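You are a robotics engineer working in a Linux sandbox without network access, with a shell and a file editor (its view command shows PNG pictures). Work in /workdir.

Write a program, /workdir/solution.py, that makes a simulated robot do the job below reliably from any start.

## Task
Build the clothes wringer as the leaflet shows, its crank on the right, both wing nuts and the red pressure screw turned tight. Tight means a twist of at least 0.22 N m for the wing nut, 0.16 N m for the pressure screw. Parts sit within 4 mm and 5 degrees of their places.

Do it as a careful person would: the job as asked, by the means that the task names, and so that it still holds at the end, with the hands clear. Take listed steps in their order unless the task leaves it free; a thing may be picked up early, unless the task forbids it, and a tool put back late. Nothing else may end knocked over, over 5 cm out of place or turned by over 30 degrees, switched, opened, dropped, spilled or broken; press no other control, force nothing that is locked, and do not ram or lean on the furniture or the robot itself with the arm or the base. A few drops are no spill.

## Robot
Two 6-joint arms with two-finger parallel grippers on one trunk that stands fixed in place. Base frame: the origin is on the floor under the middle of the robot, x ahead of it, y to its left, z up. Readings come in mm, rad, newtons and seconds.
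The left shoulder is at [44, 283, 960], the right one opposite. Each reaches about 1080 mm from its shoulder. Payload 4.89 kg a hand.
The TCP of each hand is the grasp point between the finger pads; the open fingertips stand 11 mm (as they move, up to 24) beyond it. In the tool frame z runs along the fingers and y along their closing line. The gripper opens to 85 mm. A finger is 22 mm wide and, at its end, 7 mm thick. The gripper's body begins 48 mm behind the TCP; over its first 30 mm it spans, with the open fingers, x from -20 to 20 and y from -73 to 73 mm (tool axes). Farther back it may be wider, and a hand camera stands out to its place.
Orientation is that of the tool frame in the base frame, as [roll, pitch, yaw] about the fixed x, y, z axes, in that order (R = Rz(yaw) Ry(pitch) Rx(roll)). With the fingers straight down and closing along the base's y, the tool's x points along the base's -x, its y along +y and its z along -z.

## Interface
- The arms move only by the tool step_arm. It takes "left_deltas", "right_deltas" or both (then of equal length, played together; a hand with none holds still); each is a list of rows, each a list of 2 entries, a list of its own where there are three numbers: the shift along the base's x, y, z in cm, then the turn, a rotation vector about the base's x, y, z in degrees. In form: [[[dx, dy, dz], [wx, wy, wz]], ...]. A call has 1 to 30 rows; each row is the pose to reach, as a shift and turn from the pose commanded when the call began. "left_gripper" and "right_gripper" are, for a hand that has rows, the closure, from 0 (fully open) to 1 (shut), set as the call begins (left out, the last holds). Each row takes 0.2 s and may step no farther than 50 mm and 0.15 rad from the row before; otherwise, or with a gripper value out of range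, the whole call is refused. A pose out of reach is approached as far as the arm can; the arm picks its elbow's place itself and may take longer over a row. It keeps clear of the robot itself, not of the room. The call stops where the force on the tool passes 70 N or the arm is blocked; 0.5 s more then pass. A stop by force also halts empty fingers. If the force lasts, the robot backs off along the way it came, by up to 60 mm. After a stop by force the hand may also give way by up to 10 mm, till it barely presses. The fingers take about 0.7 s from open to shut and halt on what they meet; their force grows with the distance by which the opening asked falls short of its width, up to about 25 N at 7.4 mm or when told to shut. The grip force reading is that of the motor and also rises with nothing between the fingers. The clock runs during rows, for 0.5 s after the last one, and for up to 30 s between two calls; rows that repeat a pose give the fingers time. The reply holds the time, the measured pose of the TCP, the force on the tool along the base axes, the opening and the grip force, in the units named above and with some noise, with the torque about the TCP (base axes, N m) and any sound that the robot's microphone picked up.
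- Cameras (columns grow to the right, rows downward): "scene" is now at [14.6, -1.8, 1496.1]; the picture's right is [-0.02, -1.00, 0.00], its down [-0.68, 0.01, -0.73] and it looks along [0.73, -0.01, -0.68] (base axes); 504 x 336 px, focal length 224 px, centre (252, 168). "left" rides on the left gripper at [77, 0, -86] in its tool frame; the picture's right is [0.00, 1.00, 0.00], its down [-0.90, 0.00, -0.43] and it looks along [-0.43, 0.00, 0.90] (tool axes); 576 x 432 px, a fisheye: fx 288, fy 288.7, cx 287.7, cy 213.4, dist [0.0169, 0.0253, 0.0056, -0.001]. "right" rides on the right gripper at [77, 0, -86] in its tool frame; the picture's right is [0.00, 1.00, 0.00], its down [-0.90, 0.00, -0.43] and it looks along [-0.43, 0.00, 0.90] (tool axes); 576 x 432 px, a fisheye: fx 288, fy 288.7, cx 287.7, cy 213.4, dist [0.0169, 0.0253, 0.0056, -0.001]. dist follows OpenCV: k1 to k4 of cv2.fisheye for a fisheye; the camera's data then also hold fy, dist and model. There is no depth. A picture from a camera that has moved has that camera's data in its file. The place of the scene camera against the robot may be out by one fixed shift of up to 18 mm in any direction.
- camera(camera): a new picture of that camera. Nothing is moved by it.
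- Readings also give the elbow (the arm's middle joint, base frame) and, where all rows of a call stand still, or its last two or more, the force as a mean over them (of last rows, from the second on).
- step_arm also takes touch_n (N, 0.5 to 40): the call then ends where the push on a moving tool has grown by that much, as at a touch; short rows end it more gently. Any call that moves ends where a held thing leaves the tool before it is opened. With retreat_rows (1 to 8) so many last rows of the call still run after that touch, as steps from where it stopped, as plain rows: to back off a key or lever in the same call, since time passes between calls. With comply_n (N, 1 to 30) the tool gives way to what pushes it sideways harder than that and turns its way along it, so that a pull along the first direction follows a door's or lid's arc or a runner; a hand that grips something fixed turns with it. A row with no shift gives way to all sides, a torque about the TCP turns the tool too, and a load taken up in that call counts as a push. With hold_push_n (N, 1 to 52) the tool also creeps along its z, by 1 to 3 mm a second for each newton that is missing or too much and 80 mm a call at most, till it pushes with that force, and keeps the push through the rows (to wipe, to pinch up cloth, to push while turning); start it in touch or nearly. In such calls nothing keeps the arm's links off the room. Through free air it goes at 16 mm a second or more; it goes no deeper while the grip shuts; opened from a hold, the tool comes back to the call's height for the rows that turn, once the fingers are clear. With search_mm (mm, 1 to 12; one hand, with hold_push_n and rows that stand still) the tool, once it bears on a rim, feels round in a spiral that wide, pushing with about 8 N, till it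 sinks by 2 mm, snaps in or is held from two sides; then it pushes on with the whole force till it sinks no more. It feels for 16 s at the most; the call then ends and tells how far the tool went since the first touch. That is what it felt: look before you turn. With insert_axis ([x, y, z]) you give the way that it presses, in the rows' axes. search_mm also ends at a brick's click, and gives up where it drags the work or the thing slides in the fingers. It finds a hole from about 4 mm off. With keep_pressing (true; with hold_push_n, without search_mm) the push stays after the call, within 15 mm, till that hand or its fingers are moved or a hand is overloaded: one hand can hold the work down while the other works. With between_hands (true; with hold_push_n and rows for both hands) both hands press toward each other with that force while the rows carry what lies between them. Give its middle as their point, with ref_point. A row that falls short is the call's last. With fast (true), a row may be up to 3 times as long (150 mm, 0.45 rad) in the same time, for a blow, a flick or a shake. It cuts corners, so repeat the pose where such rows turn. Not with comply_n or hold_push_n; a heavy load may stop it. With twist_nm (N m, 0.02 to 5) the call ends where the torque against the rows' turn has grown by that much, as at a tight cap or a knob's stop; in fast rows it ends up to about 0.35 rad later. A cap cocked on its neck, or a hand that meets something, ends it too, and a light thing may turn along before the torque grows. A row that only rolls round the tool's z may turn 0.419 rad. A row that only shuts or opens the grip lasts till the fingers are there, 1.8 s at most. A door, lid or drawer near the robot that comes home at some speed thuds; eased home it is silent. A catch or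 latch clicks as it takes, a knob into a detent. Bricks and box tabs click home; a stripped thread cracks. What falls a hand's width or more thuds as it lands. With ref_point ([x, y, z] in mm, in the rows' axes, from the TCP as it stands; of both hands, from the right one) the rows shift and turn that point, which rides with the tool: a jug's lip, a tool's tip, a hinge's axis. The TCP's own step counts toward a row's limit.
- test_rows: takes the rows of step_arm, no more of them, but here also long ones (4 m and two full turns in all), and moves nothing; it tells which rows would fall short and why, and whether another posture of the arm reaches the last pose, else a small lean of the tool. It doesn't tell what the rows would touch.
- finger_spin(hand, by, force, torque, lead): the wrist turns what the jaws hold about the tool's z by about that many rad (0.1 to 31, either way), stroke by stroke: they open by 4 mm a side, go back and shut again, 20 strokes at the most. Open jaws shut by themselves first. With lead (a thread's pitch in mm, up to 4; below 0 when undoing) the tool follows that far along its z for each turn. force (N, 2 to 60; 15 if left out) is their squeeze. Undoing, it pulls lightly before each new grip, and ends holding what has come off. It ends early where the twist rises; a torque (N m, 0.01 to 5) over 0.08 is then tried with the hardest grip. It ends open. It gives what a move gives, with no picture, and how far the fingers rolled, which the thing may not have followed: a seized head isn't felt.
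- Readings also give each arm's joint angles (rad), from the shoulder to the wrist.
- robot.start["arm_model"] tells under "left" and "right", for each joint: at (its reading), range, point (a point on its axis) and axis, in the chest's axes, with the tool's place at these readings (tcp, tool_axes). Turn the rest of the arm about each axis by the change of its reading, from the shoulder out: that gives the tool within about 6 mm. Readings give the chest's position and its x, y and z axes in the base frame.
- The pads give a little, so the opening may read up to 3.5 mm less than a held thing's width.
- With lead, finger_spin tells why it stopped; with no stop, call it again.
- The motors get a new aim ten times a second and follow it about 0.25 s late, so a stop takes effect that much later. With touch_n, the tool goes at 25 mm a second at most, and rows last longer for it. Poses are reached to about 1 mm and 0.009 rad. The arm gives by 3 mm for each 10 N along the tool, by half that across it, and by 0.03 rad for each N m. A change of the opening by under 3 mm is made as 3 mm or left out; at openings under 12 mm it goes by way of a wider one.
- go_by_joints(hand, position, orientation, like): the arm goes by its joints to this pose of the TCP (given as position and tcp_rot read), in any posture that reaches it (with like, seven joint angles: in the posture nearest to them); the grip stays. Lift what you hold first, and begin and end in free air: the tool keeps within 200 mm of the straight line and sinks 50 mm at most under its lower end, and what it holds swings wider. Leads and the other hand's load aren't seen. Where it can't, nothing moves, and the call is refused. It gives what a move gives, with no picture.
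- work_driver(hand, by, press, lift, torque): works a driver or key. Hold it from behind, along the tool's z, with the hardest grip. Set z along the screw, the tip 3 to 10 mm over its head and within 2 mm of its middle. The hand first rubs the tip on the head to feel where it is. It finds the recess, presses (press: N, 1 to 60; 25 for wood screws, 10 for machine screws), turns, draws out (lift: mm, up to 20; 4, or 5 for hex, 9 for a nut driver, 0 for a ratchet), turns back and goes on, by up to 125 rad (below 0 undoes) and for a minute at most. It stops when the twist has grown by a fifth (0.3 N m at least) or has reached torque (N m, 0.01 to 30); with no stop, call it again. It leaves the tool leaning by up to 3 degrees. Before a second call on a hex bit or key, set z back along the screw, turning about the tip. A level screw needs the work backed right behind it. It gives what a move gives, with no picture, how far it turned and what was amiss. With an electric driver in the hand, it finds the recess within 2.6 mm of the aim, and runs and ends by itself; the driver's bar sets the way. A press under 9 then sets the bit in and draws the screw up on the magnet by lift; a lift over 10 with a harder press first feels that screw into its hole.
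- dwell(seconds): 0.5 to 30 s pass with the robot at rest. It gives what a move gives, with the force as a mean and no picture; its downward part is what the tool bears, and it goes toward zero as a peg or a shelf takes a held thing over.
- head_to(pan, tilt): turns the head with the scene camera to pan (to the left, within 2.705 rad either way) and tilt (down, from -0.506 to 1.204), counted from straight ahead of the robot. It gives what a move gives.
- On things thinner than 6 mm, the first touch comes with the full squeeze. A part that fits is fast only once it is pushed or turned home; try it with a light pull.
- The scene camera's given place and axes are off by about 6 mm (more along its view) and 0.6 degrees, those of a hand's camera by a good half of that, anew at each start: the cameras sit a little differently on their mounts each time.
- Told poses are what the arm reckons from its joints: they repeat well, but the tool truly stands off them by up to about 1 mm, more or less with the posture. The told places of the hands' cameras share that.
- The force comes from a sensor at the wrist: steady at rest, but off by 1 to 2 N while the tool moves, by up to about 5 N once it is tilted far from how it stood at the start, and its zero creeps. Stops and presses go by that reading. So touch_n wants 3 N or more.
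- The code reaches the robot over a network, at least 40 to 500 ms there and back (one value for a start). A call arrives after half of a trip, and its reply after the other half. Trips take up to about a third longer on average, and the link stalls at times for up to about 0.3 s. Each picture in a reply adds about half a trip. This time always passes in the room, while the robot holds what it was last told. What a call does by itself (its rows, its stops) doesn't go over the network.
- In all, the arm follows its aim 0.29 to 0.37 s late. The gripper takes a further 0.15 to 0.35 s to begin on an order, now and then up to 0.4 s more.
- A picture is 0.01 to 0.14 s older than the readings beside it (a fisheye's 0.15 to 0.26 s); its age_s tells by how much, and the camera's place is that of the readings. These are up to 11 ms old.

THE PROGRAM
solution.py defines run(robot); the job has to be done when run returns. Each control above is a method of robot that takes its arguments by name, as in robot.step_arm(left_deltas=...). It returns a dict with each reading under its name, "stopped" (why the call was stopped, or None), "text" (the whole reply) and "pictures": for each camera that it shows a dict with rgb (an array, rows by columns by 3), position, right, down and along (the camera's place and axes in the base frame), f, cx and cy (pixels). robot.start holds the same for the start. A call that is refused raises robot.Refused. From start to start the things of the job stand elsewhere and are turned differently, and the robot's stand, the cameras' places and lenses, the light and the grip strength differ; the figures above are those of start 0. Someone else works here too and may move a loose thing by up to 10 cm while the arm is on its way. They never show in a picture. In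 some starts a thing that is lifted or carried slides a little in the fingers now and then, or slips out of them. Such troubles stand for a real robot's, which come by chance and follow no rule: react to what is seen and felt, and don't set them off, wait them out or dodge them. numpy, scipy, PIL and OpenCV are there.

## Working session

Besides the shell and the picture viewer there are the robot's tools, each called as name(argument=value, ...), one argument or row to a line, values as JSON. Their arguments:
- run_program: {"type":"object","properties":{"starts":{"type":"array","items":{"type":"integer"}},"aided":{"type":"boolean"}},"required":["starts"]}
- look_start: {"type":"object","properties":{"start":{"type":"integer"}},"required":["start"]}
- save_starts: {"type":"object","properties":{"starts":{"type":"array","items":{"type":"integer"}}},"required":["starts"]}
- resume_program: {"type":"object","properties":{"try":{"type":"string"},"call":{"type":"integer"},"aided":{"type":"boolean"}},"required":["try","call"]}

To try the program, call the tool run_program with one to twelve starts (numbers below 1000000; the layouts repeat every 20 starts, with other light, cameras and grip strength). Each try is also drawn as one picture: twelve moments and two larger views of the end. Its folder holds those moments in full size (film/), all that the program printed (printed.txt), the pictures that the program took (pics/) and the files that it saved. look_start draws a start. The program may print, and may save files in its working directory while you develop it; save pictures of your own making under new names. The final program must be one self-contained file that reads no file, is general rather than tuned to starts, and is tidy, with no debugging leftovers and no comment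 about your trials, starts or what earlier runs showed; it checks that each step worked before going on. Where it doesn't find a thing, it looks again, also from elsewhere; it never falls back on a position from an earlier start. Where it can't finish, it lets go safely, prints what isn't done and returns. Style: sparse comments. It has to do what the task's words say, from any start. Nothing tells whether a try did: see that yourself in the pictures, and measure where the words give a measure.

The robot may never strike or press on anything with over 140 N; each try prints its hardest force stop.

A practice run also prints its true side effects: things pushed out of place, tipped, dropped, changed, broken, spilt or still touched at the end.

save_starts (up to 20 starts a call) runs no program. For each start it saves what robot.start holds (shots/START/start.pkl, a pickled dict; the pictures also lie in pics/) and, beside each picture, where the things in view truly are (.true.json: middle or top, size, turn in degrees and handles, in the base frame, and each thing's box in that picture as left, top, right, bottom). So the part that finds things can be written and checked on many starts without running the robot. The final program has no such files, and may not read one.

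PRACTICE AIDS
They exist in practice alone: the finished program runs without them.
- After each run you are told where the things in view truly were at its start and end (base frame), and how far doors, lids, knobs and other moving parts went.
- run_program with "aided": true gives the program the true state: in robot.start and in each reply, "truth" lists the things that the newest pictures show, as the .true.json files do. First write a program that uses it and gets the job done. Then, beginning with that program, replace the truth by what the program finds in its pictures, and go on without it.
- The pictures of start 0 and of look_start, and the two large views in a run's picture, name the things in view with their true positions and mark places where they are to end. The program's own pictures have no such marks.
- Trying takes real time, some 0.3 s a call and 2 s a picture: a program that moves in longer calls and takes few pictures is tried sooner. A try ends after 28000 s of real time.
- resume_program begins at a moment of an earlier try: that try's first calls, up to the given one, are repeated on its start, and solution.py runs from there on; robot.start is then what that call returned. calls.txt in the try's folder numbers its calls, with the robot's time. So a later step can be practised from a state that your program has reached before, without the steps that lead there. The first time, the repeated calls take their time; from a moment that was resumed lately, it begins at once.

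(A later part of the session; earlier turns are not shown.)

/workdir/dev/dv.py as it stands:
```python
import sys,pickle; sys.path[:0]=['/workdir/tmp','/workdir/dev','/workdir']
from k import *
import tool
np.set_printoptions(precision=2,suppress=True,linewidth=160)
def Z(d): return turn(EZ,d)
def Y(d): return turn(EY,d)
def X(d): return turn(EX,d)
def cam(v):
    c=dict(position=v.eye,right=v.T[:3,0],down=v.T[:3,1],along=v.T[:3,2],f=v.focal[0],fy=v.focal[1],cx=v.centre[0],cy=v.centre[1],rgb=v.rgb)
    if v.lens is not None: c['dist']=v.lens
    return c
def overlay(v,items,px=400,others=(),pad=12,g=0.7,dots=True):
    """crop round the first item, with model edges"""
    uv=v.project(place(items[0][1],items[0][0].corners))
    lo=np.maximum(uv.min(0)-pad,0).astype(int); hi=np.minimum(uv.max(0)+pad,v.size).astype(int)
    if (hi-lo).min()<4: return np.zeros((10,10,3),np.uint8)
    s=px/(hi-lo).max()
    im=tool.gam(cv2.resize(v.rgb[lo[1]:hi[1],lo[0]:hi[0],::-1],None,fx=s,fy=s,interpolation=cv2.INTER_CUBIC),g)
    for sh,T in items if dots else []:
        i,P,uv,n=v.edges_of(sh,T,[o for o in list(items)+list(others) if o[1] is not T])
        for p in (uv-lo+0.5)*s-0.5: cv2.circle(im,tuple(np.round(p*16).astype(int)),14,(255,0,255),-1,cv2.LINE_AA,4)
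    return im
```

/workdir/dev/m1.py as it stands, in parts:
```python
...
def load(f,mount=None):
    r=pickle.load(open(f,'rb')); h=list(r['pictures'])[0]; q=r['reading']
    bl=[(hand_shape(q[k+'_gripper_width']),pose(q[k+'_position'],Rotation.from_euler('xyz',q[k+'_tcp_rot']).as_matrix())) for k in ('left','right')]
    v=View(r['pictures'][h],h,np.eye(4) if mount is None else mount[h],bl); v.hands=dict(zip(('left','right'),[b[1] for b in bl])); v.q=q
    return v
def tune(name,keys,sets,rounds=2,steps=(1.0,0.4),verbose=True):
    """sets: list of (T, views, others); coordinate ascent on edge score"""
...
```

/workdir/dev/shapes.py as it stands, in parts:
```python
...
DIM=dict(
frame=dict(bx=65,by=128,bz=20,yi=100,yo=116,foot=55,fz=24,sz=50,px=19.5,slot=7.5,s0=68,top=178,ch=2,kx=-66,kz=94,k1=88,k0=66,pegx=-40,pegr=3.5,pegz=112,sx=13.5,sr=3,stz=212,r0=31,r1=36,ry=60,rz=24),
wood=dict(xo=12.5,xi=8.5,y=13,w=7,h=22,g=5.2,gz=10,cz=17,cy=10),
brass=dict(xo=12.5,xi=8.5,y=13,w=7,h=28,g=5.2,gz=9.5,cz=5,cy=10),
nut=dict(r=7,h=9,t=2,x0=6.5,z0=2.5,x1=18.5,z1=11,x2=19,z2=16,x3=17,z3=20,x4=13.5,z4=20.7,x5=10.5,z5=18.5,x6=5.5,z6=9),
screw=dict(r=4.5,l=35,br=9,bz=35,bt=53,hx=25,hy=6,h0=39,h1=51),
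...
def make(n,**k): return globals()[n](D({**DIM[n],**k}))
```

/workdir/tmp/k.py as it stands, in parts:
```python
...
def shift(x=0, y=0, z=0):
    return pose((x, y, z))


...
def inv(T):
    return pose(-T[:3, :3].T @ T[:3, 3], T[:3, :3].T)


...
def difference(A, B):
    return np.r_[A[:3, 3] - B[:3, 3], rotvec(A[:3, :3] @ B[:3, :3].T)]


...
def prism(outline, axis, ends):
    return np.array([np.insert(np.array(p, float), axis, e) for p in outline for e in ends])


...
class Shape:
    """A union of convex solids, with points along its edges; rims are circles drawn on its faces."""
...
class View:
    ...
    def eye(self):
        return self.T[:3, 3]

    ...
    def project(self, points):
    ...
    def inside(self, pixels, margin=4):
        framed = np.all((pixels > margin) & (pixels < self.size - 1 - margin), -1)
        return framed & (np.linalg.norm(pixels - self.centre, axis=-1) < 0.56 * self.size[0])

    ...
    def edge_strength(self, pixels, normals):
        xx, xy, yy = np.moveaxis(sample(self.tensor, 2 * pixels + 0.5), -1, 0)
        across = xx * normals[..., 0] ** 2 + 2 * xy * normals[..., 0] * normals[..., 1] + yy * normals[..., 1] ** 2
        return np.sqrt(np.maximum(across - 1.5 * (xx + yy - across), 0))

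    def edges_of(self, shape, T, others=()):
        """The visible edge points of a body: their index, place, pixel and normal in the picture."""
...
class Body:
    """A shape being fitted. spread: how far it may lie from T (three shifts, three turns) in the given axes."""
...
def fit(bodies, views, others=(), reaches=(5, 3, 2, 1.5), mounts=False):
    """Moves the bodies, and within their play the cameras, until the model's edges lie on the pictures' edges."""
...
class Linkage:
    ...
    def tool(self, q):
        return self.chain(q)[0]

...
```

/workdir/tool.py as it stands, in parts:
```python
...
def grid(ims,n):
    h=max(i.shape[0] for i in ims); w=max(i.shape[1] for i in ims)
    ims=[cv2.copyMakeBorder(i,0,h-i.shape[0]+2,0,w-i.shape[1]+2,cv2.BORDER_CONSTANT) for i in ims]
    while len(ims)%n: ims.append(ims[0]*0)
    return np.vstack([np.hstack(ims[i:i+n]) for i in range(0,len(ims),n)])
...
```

View /workdir/tmp/a.png

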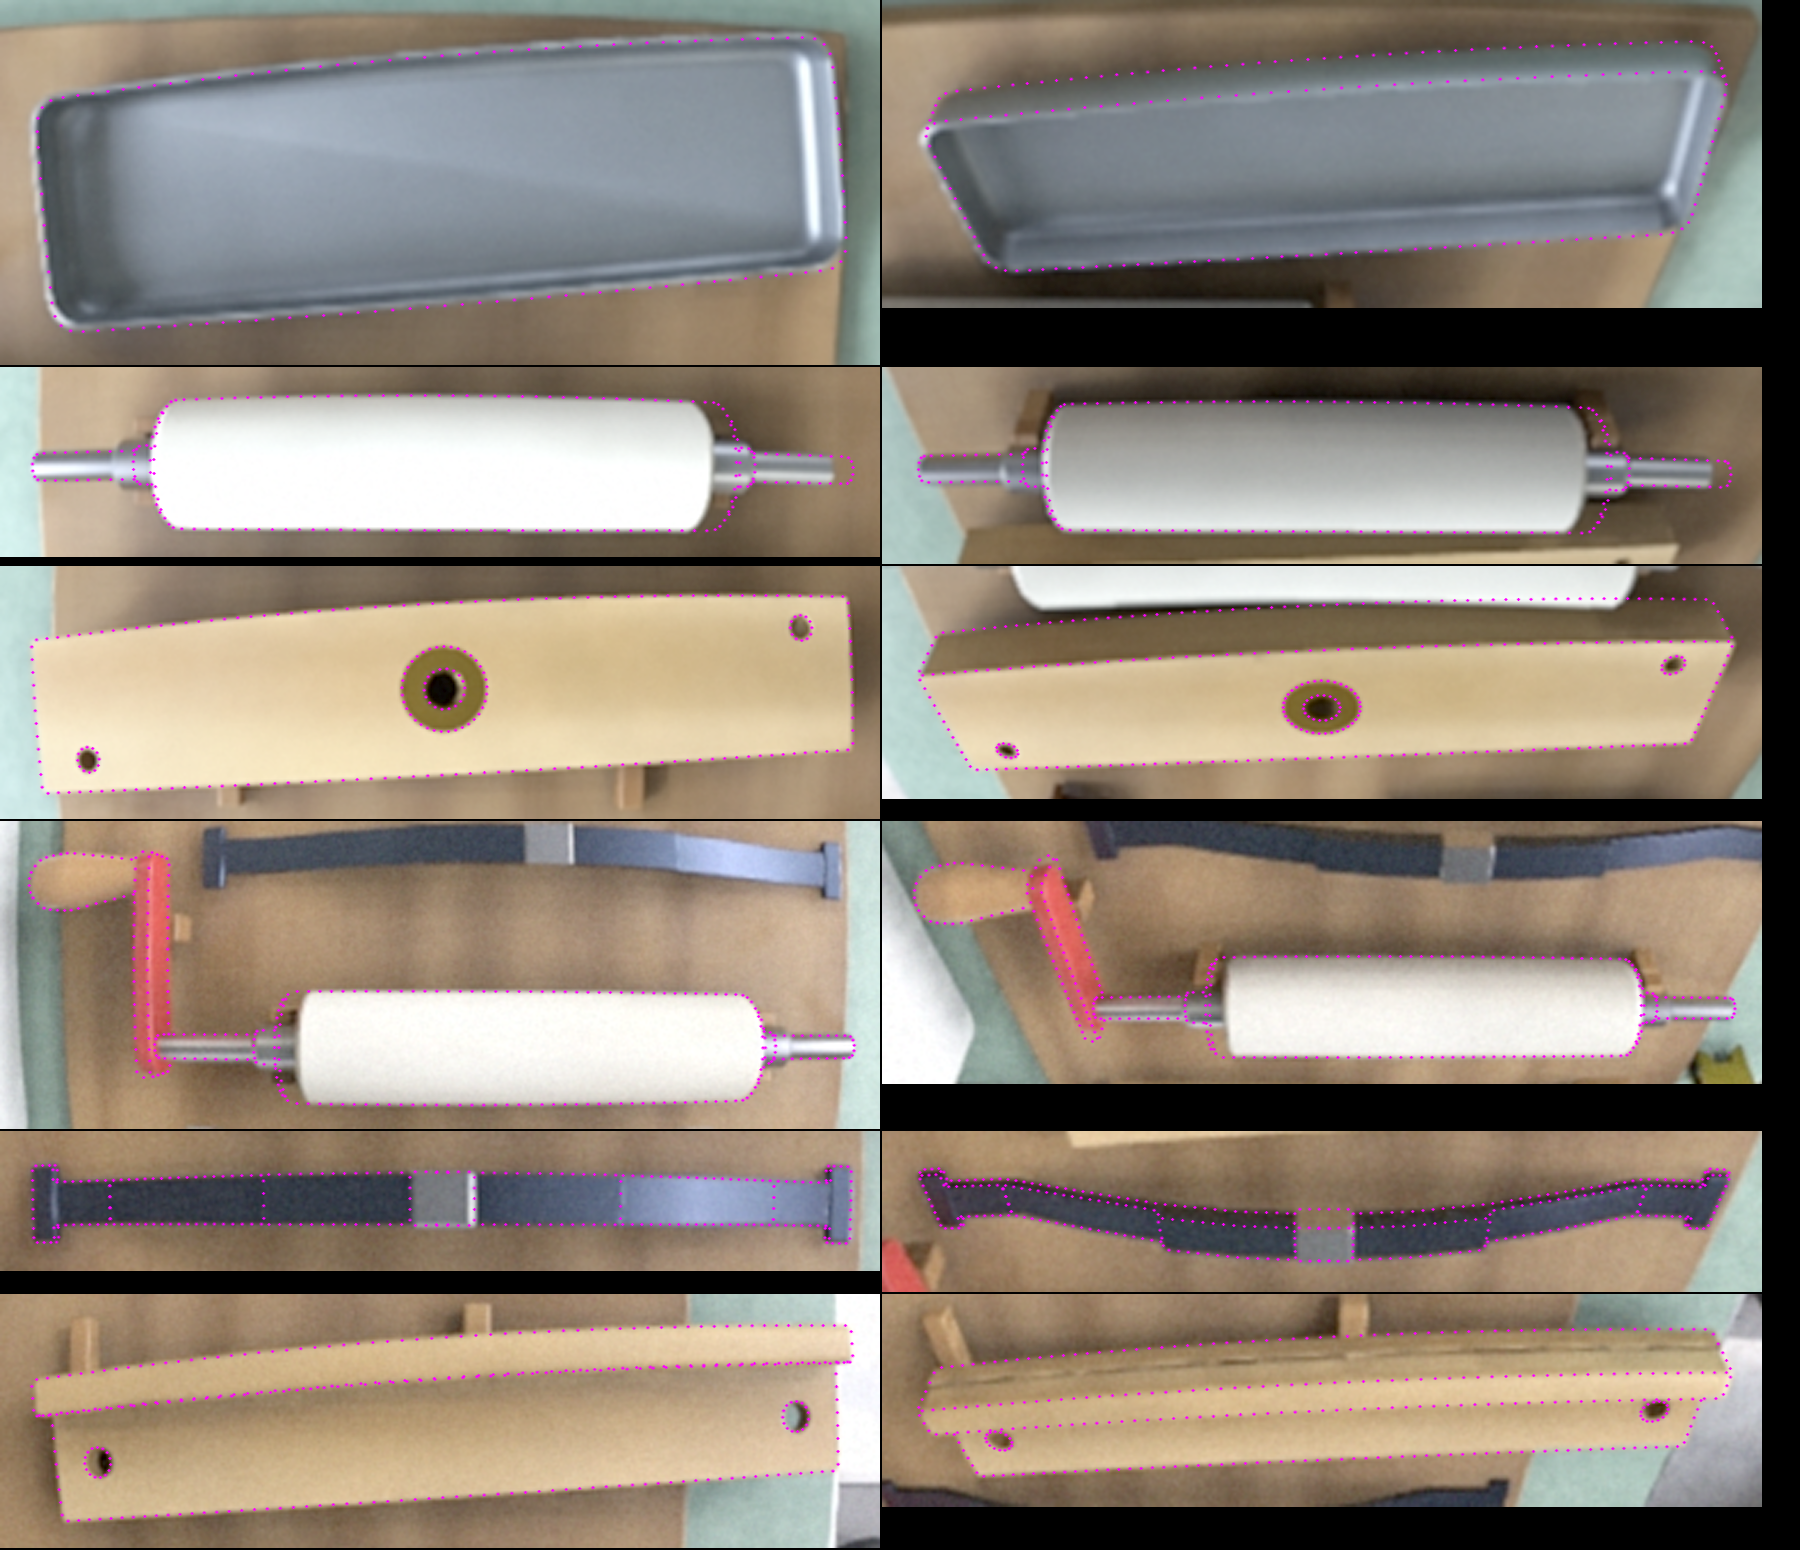

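```bash
cd /workdir; export OMP_NUM_THREADS=1 OPENBLAS_NUM_THREADS=1; cat >> dev/shapes.py <<'E'
DIM['frame'].update(bx=65.7,by=127.5,bz=19.7,yi=101.2,yo=116.7,foot=56,fz=25.5,sz=50,px=19.3,slot=8,s0=68,top=178,ch=2,kx=-66.5,kz=93.7,k1=88,k0=64,pegx=-42,pegr=4,pegz=112,sx=14,sr=3,stz=212,r0=31,r1=37,ry=68,rz=24)
DIM['roller'].update(l=79,cl=93,ch=2); DIM['crank'].update(x0=131,x1=139,h0=139,h1=185,aw=8.5,a0=-9,a1=70,hr=10.5)
DIM['bar'].update(hx=109,hy=14,hr=3.8,sr=5.5); DIM['feed'].update(hx=109,hr=4.8,ly=-12.5); DIM['spring'].update(w=6.7,cw=7,fx=100,mx=48,cz=17.4,c0=15.5,c1=23.5)
DIM['pad']=dict(x=11,t=6.5,l=37.5,r=6,dz=0,dy=0)
def pad(d):
    o=[(s*(d.x-d.r+d.r*np.cos(t)),d.dz-d.r+d.r*np.sin(t)) for s in (1,-1) for t in np.radians([0,22,45,68,90])]+[(d.x,-d.l),(-d.x,-d.l)]
    return Shape([prism(o,1,(d.dy,d.t))],2)
E
cat > dev/m3.py <<'E'
from m1 import *
import glob
D9='runs/005_start9/'
vs=[load(f) for f in sorted(glob.glob(D9+'[fglr]*.pkl'))]
for v in vs:
    v.tensor; v._tensor=v._tensor.astype(np.float32)
P=dict(frame=shift(789,12,749),pan=shift(785,361,749)@Z(5),roller=shift(704,286,771),bar=shift(703,223,756)@Z(3),crank=shift(703.5,-193,771)@X(-90),spring=shift(699,-263,749),feed=shift(643,-325,756)@Z(4))
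B={n:Body(make(n),T,(3,3,3,0.1 if n=='crank' else 0.005,0.005,0.02)) for n,T in P.items()}
M,_,_=pickle.load(open('tmp/m1.pkl','rb'))
for it in range(3):
    for v in vs: v.T=v.told@M[v.name]
    m=fit(list(B.values()),vs,reaches=(4,2) if it==0 else (2,1.5),mounts=True); M={k:M[k]@m[k] for k in M}
    print({k:difference(M[k],np.eye(4))*[1,1,1,57,57,57] for k in M})
    for n,b in B.items():
        print(n,difference(b.T,P[n])*[1,1,1,57,57,57],b.support)
        near=[v for v in vs if np.linalg.norm(v.eye-b.T[:3,3])<330 and v.inside(v.project(b.T[:3,3]))][:8]
        if it<2 and n!='frame': tune(n,list(DIM[n]),[(b.T,near,[(o.shape,o.T) for o in B.values() if o is not b][:0])],steps=(0.7,),verbose=it==1); b.shape=make(n)
pickle.dump((M,{n:b.T for n,b in B.items()},DIM),open('tmp/m3.pkl','wb'))
print(np.std([difference(inv(M[v.name])@inv(v.told)@v.T,np.eye(4))*[1,1,1,57,57,57] for v in vs],axis=0))
E
cat > dev/m4.py <<'E'
from m1 import *
D='runs/006_start15/'; ims=[]
for name,h,T0 in (('wood','left',shift(0,0,37)@X(180)@Z(90)),('brass','right',shift(0,0,43)@X(180)@Z(90)),('nut','left',shift(0,0,34)@X(180))):
    vs=[load(D+f'{name}{k}.pkl') for k in range(5)]
    # express everything in the holder's tool frame
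    for v in vs:
        A=inv(v.hands[h]); v.told=A@v.told; v.T=v.told; v.play=(0.3,0.002); w=v.q[h+'_gripper_width']
        v.blockers=[]
    pads=[Body(make('pad'),Z(a)@shift(0,w/2,tip(w)),(0.01,)*3+(1e-4,)*3) for a in (0,180)]
    b=Body(make(name),T0,(2,2,2,0.05,0.05,0.05))
    for v in vs:
        best=None
        for dx in np.arange(-6,6.1,1):
          for dy in np.arange(-6,6.1,1):
            v.T=v.told@shift(dx,dy,0); s=0
            for o in [b]+pads:
                i,P,uv,nn=v.edges_of(o.shape,o.T,[(u.shape,u.T) for u in [b]+pads if u is not o]); g=np.max([v.edge_strength(uv+k*nn,nn) for k in (-2,-1,0,1,2)],0); s+=(g/(g+12)*o.shape.shares[i]).sum()
            if best is None or s>best[0]: best=(s,v.T,dx,dy)
        v.T=best[1]; v.play=(2,0.004); print(best[2:],end='')
    for it in range(4):
        fit([b]+pads,vs,reaches=(10,6,3) if it==0 else (3,2))
        if it<3:
            tune(name,list(DIM[name]),[(b.T,vs,[(p.shape,p.T) for p in pads])],steps=(0.4,),verbose=it==2); b.shape=make(name)
    print(name,w,difference(b.T,T0)*[1,1,1,57,57,57],b.support,[p.support for p in pads])
    ims+=[overlay(v,[(o.shape,o.T) for o in [b]+pads],350,pad=25) for v in vs]
cv2.imwrite('tmp/a.png',tool.grid(ims,5))
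E
(python3 dev/m3.py > tmp/m3.txt 2>&1 &) ; time python3 dev/m4.py; sleep 100; cat tmp/m3.txt
```

```text
(np.float64(-1.0), np.float64(-1.0))(np.float64(-1.0), np.float64(-2.0))(np.float64(-1.0), np.float64(-2.0))(np.float64(-1.0), np.float64(-2.0))(np.float64(-1.0), np.float64(-1.0))wood {'xo': 12.61, 'xi': 8.74, 'y': 12.83, 'w': 6.86, 'h': 21.86, 'g': 5.45, 'gz': 11.81, 'cz': 17.88, 'cy': 9.92}
wood 25.1 [ 0.77 -0.13 -0.03  0.05  0.16  0.36] 0.6131622774622059 [np.float64(0.6147771287403037), np.float64(0.5461247289146487)]
(np.float64(4.0), np.float64(3.0))(np.float64(5.0), np.float64(3.0))(np.float64(4.0), np.float64(3.0))(np.float64(5.0), np.float64(3.0))(np.float64(5.0), np.float64(3.0))brass {'xo': 12.62, 'xi': 8.88, 'y': 12.82, 'w': 6.87, 'h': 27.92, 'g': 5.98, 'gz': 10.2, 'cz': 3.89, 'cy': 9.42}
brass 25.1 [-0.62  0.15  0.63 -0.16 -0.12 -0.26] 0.6633360176446365 [np.float64(0.5366045896912249), np.float64(0.5417618515924101)]
(np.float64(-1.0), np.float64(-1.0))(np.float64(-1.0), np.float64(-1.0))(np.float64(0.0), np.float64(0.0))(np.float64(-1.0), np.float64(-2.0))(np.float64(-1.0), np.float64(-1.0))nut {'r': 7.53, 'h': 8.26, 't': 1.88, 'x0': 7.77, 'z0': 2.14, 'x1': 19.08, 'z1': 10.92, 'x2': 18.68, 'z2': 15.8, 'x3': 17.75, 'z3': 19.84, 'x4': 12.74, 'z4': 21.09, 'x5': 9.69, 'z5': 18.46, 'x6': 5.9, 'z6': 8.55}
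nut 4.0 [-0.22 -0.16 -0.34 -0.42 -0.25  0.01] 0.48971047605456547 [np.float64(0.3758814241416778), np.float64(0.5837499669301633)]
{'left': array([-1.79, -0.69, -1.41,  0.19,  0.09, -0.05]), 'right': array([ 0.82,  0.47, -1.28, -0.33,  0.09, -0.22])}
frame [-0.21  0.03  1.03 -0.04  0.31 -0.08] 0.5202983133888768
pan [ 0.29 -1.2  -1.9  -0.19  0.3   0.12] 0.6069074712941607
roller [-0.92 -0.8  -0.87  0.07 -0.21  0.05] 0.6156324902822974
bar [-0.59 -0.69 -0.9   0.09  0.07  0.32] 0.7474389117863462
crank [-0.28  0.64 -0.6   0.54 -0.09 -0.03] 0.5353554116253855
spring [-0.45  0.49 -0.9  -0.23  0.03  0.03] 0.5973438801335428
feed [-0.62  0.85 -1.94 -0.16 -0.   -0.2 ] 0.5931426183622147
{'left': array([-1.54, -0.92, -1.6 ,  0.17,  0.03, -0.05]), 'right': array([ 1.04,  0.74, -1.19, -0.31,  0.08, -0.21])}
frame [-0.38  0.1   1.03 -0.06  0.33 -0.12] 0.5130583960661877
pan [ 0.11 -1.26 -2.34  0.26  0.24  0.05] 0.6372128306616314
pan {'x': 98.54, 'y': 28.52, 'z': 15.57, 'c': 5.85, 'bx': 98.8, 'by': 26.81}
roller [-0.79 -0.62 -1.02  0.07 -0.15 -0.06] 0.659188016333075
roller {'r': 19.3, 'l': 78.21, 'ch': 1.59, 'cr': 7.38, 'cl': 94.47, 'ar': 4.21, 'al': 126.37}
bar [-0.57 -0.5  -0.89  0.05  0.09  0.31] 0.760768005854087
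bar {'x': 128.13, 'y': 24.07, 'z': 19.81, 'hx': 110.01, 'hy': 14.39, 'hr': 3.73, 'ir': 11.98, 'sr': 5.56}
crank [-0.82  0.68 -0.56  0.81 -0.12  0.01] 0.5586718709447593
crank {'al': 127.2, 'x0': 132.9, 'x1': 138.06, 'aw': 9.33, 'a0': -8.7, 'a1': 69.86, 'hy': 62.14, 'h0': 136.2, 'h1': 185.53, 'hr': 11.05}
spring [-0.51  0.6  -0.71 -0.2   0.04  0.01] 0.6065129561069864
spring {'w': 6.72, 'e0': 120.2, 'e1': 127.78, 'ew': 12.08, 't': 3.0, 'fx': 100.0, 'mx': 47.91, 'mz': 12.74, 'cz': 17.15, 'lt': 2.74, 'cl': 7.54, 'cw': 7.38, 'c0': 15.89, 'c1': 23.5}
feed [-0.8   1.12 -1.64 -0.28 -0.09 -0.22] 0.6221395039725981
feed {'x': 125.33, 'y0': -23.01, 'y1': 22.08, 'z': 9.2, 'ly': -12.2, 'lz': 20.37, 'hx': 109.7, 'hy': 4.31, 'hr': 4.71}
{'left': array([-1.45, -0.97, -1.68,  0.16,  0.01, -0.04]), 'right': array([ 1.21,  0.86, -1.27, -0.3 ,  0.06, -0.21])}
frame [-0.47  0.11  1.06 -0.08  0.32 -0.14] 0.5124329050500775
pan [ 0.04 -1.26 -2.19  0.28  0.19  0.04] 0.6312113182130833
roller [-0.82 -0.52 -1.15  0.06 -0.15 -0.06] 0.6732742566533175
bar [-0.56 -0.46 -0.82  0.02  0.09  0.3 ] 0.7613138970148297
crank [-0.96  0.64 -0.55  0.57 -0.14  0.01] 0.5680817688903655
spring [-0.58  0.57 -0.68 -0.2   0.03  0.01] 0.6002506284988577
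feed [-0.71  1.2  -1.33 -0.14 -0.06 -0.23] 0.6241594564016951
[0.22 0.31 0.22 0.02 0.02 0.01]
real	0m20.775s
user	0m19.477s
sys	0m0.353s
```

View /workdir/tmp/a.png

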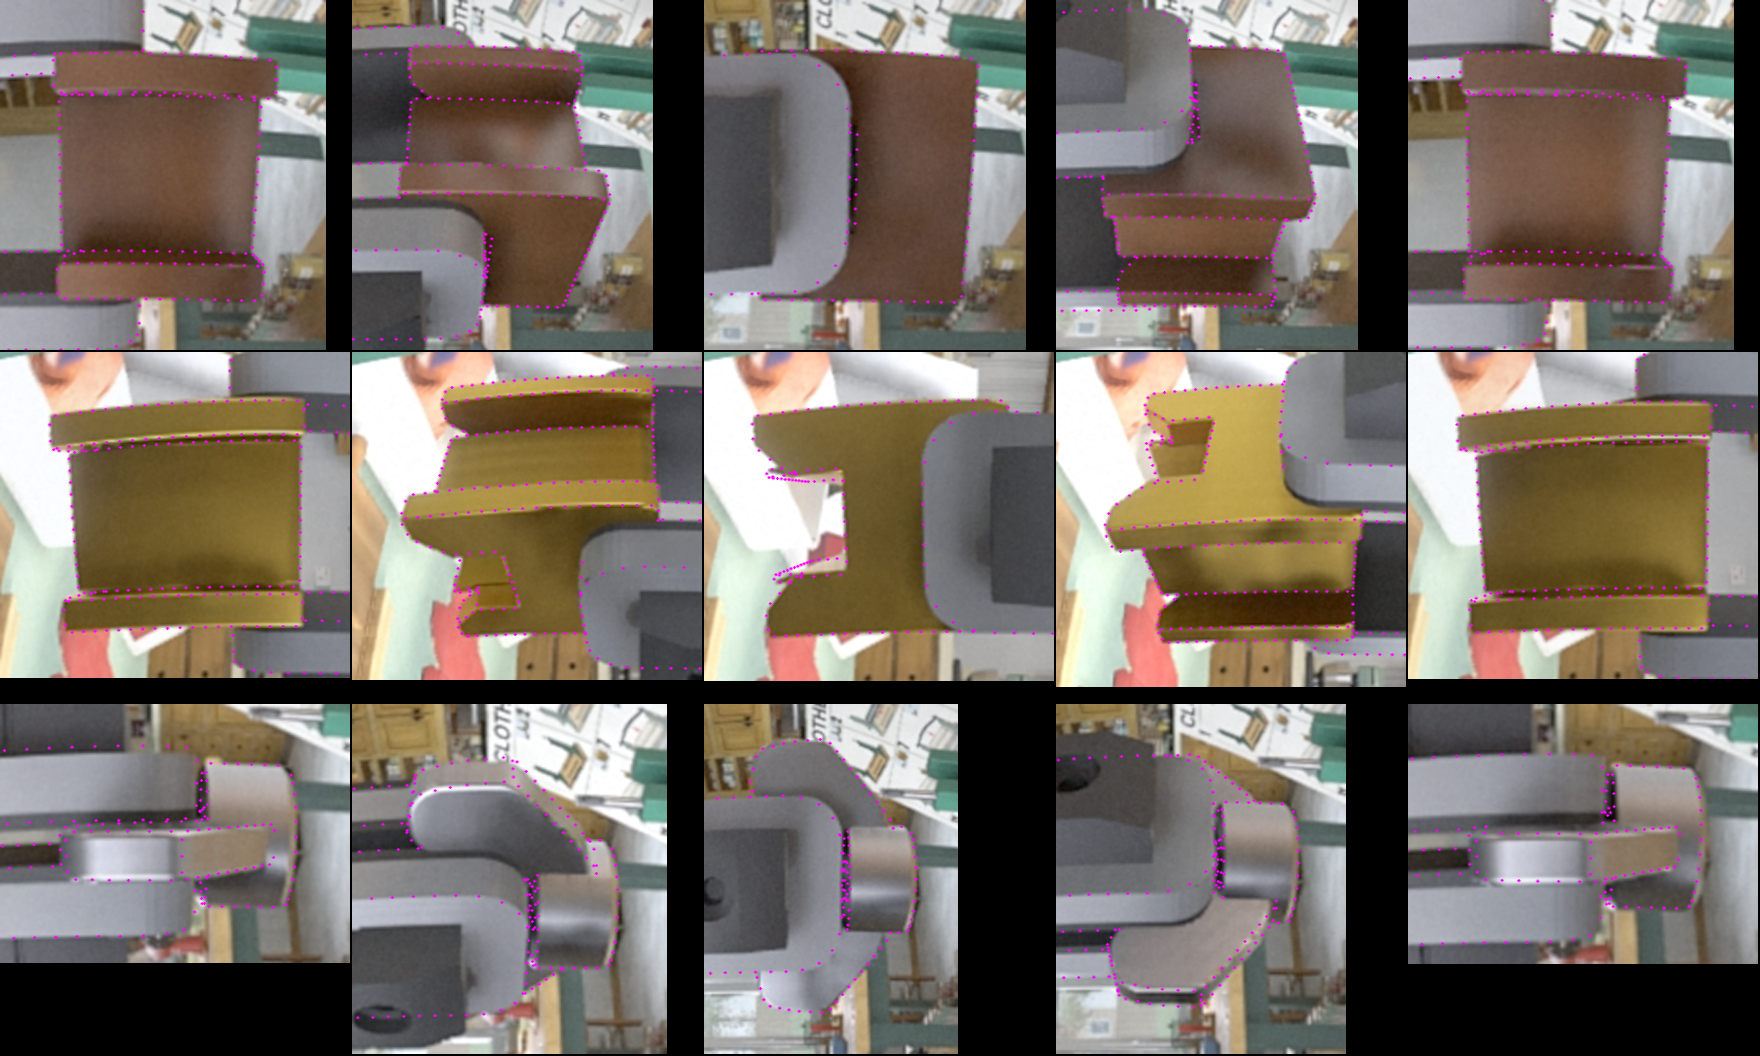

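```bash
cd /workdir && ls -la . src dev runs && cat src/a_geom.py
```

```text
.:
total 68
drwxr-xr-x  9 agent agent  4096 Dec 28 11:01 .
drwxr-xr-x 22 root  root   4096 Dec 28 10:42 ..
drwxr-xr-x  2 agent agent  4096 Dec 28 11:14 dev
-rw-r--r--  1 agent agent  1122 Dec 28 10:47 kin.py
drwxr-xr-x  2 agent agent  4096 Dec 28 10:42 pics
drwxr-xr-x  7 agent agent  4096 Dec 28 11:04 runs
drwxr-xr-x 22 agent agent  4096 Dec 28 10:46 shots
-rw-r--r--  1 agent agent 11684 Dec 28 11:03 solution.py
drwxr-xr-x  2 agent agent  4096 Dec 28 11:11 src
drwxr-xr-x  3 agent agent  4096 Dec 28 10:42 start0
drwxr-xr-x  2 agent agent  4096 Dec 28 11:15 tmp
-rw-r--r--  1 agent agent  2814 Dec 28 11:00 tool.py
-rw-r--r--  1 agent agent   846 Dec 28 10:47 truth.py
-rw-r--r--  1 agent agent   270 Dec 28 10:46 up.py

dev:
total 52
drwxr-xr-x 2 agent agent 4096 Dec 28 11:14 .
drwxr-xr-x 9 agent agent 4096 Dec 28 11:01 ..
-rw-r--r-- 1 agent agent 1181 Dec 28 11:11 dv.py
-rw-r--r-- 1 agent agent 1128 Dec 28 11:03 e1.py
-rw-r--r-- 1 agent agent  437 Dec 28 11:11 gr.py
-rw-r--r-- 1 agent agent 2194 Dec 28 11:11 m1.py
-rw-r--r-- 1 agent agent 1165 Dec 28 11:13 m2.py
-rw-r--r-- 1 agent agent 1292 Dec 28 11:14 m3.py
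-rw-r--r-- 1 agent agent 1532 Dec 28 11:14 m4.py
-rw-r--r-- 1 agent agent 4790 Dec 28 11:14 shapes.py
-rw-r--r-- 1 agent agent 2260 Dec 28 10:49 x0.py
-rw-r--r-- 1 agent agent 2289 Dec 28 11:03 x1.py

runs:
total 28
drwxr-xr-x 7 agent agent 4096 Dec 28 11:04 .
drwxr-xr-x 9 agent agent 4096 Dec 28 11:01 ..
drwxr-xr-x 3 agent agent 4096 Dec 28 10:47 002_start1
drwxr-xr-x 4 agent agent 4096 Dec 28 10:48 003_start0
drwxr-xr-x 4 agent agent 4096 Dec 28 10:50 004_start9
drwxr-xr-x 4 agent agent 4096 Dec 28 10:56 005_start9
drwxr-xr-x 4 agent agent 4096 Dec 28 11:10 006_start15

src:
total 32
drwxr-xr-x 2 agent agent 4096 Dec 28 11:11 .
drwxr-xr-x 9 agent agent 4096 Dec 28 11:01 ..
-rw-r--r-- 1 agent agent 5450 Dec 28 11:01 a_geom.py
-rw-r--r-- 1 agent agent 9264 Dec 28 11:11 c_vision.py
-rw-r--r-- 1 agent agent 2817 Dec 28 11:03 d_kin.py
import cv2
import numpy as np
from scipy.spatial import ConvexHull
from scipy.spatial.transform import Rotation

# ---------------------------------------------------------------- geometry (mm, 4x4 poses)

EX, EY, EZ = np.eye(3)


def unit(v):
    v = np.asarray(v, float)
    return v / np.linalg.norm(v, axis=-1, keepdims=True)


def pose(p=(0, 0, 0), R=np.eye(3)):
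    T = np.eye(4)
    T[:3, :3], T[:3, 3] = R, p
    return T


def shift(x=0, y=0, z=0):
    return pose((x, y, z))


def rotation(vector):
    return Rotation.from_rotvec(vector).as_matrix()


def rotvec(R):
    return Rotation.from_matrix(R[..., :3, :3]).as_rotvec()


def turn(axis, degrees):
    return pose(R=rotation(unit(axis) * np.radians(degrees)))


def inv(T):
    return pose(-T[:3, :3].T @ T[:3, 3], T[:3, :3].T)


def place(T, points):
    return np.asarray(points, float) @ T[:3, :3].T + T[:3, 3]


def nudged(T, d):
    """T shifted by d[:3] and turned about its own origin by d[3:], in the outer axes."""
    return pose(T[:3, 3] + d[:3], rotation(d[3:]) @ T[:3, :3])


def difference(A, B):
    return np.r_[A[:3, 3] - B[:3, 3], rotvec(A[:3, :3] @ B[:3, :3].T)]


def apart(A, B):
    d = difference(A, B)
    return np.linalg.norm(d[:3]), np.degrees(np.linalg.norm(d[3:]))


def blend(A, B, share):
    return nudged(A, share * difference(B, A))


def heading(T):
    return np.degrees(np.arctan2(T[1, 0], T[0, 0]))


def slope(a, b=EZ):
    return np.degrees(np.arccos(np.clip(unit(a) @ unit(b), -1, 1)))


def box(x, y, z):
    return np.array([(a, b, c) for a in x for b in y for c in z], float)


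def prism(outline, axis, ends):
    return np.array([np.insert(np.array(p, float), axis, e) for p in outline for e in ends])


def rod(axis, profile, at=(0, 0), sides=20):
    """A convex turned body; profile holds (place along the axis, radius)."""
    a = np.arange(sides) * 2 * np.pi / sides
    ring = np.c_[np.cos(a), np.sin(a)]
    return np.vstack([np.insert(at + r * ring, axis, s, axis=1) for s, r in profile])


def mirrored(axis, *solids):
    sign = np.where(np.arange(3) == axis, -1, 1)
    return [s * k for s in solids for k in (1, sign)]


class Shape:
    """A union of convex solids, with points along its edges; rims are circles drawn on its faces."""

    def __init__(self, solids, step, rims=()):
        self.solids = solids
        self.corners = np.vstack(solids)
        planes, edges = [], []
        for solid in solids:
            hull = ConvexHull(solid)
            planes.append(np.unique(hull.equations.round(5), axis=0))
            for i, (corners, neighbours) in enumerate(zip(hull.simplices, hull.neighbors)):
                for k, j in enumerate(neighbours):
                    n, m = hull.equations[[i, j], :3]
                    if i < j and n @ m < 0.9995:
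                        a, b = solid[np.delete(corners, k)]
                        count = max(1, round(np.linalg.norm(b - a) / step))
                        share = np.linalg.norm(b - a) / step / count
                        edges += [np.r_[a + (b - a) * (s + 0.5) / count, unit(b - a), n, m, share]
                                  for s in range(count)]
        self.planes = np.vstack(planes)
        self.first = np.cumsum([0] + [len(p) for p in planes[:-1]])
        edges = np.array(edges)
        p, n, m = edges[:, :3], edges[:, 6:9], edges[:, 9:12]
        square = lambda a, b: unit(a - b * (a * b).sum(1, keepdims=True))
        seam = ((self.distance(p + 0.3 * square(m, n) - 0.05 * n) < 0)
                & (self.distance(p + 0.3 * square(m, n) + 0.05 * n) > 0))
        seam |= ((self.distance(p + 0.3 * square(n, m) - 0.05 * m) < 0)
                 & (self.distance(p + 0.3 * square(n, m) + 0.05 * m) > 0))
        edges = [edges[~seam & (self.distance(p) > -0.02)]]
        for x, y, z, radius, up in rims:
            count = max(10, round(2 * np.pi * radius / min(step, 2)))
            for a in np.arange(count) * 2 * np.pi / count:
                out = np.array([np.cos(a), np.sin(a), 0])
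                edges.append(np.r_[(x, y, z) + radius * out, np.cross(EZ, out), up * EZ, up * EZ, 1][None])
        edges = np.vstack(edges)
        self.points, self.tangents, self.left, self.right = (edges[:, k:k + 3] for k in (0, 3, 6, 9))
        self.shares = edges[:, 12]
        bend = (self.left * self.right).sum(1)
        self.sharp = (bend < 0.8) | (bend > 0.9999)

    def distance(self, points):
        """A lower bound of the distance to the shape, below zero inside it."""
        d = points @ self.planes[:, :3].T + self.planes[:, 3]
        return np.maximum.reduceat(d, self.first, axis=1).min(1)

    def blocks(self, eye, points, through=False):
        """Whether the shape lies on the line from the eye to each point (or on its extension)."""
        start = self.planes[:, :3] @ eye + self.planes[:, 3] + 0.05
        rate = (points - eye) @ self.planes[:, :3].T
        rate[np.abs(rate) < 1e-9] = 1e-9
        t = -start / rate
        enter = np.maximum.reduceat(np.where(rate < 0, t, 0), self.first, axis=1)
        leave = np.minimum.reduceat(np.where(rate > 0, t, 1e3 if through else 1), self.first, axis=1)
        return (enter < leave).any(1)

    def seen_edges(self, eye):
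        sight = eye - self.points
        a, b = (sight * self.left).sum(1) > 0, (sight * self.right).sum(1) > 0
        index = np.flatnonzero((a != b) | (a & self.sharp))
        return index[~self.blocks(eye, self.points[index])]
```

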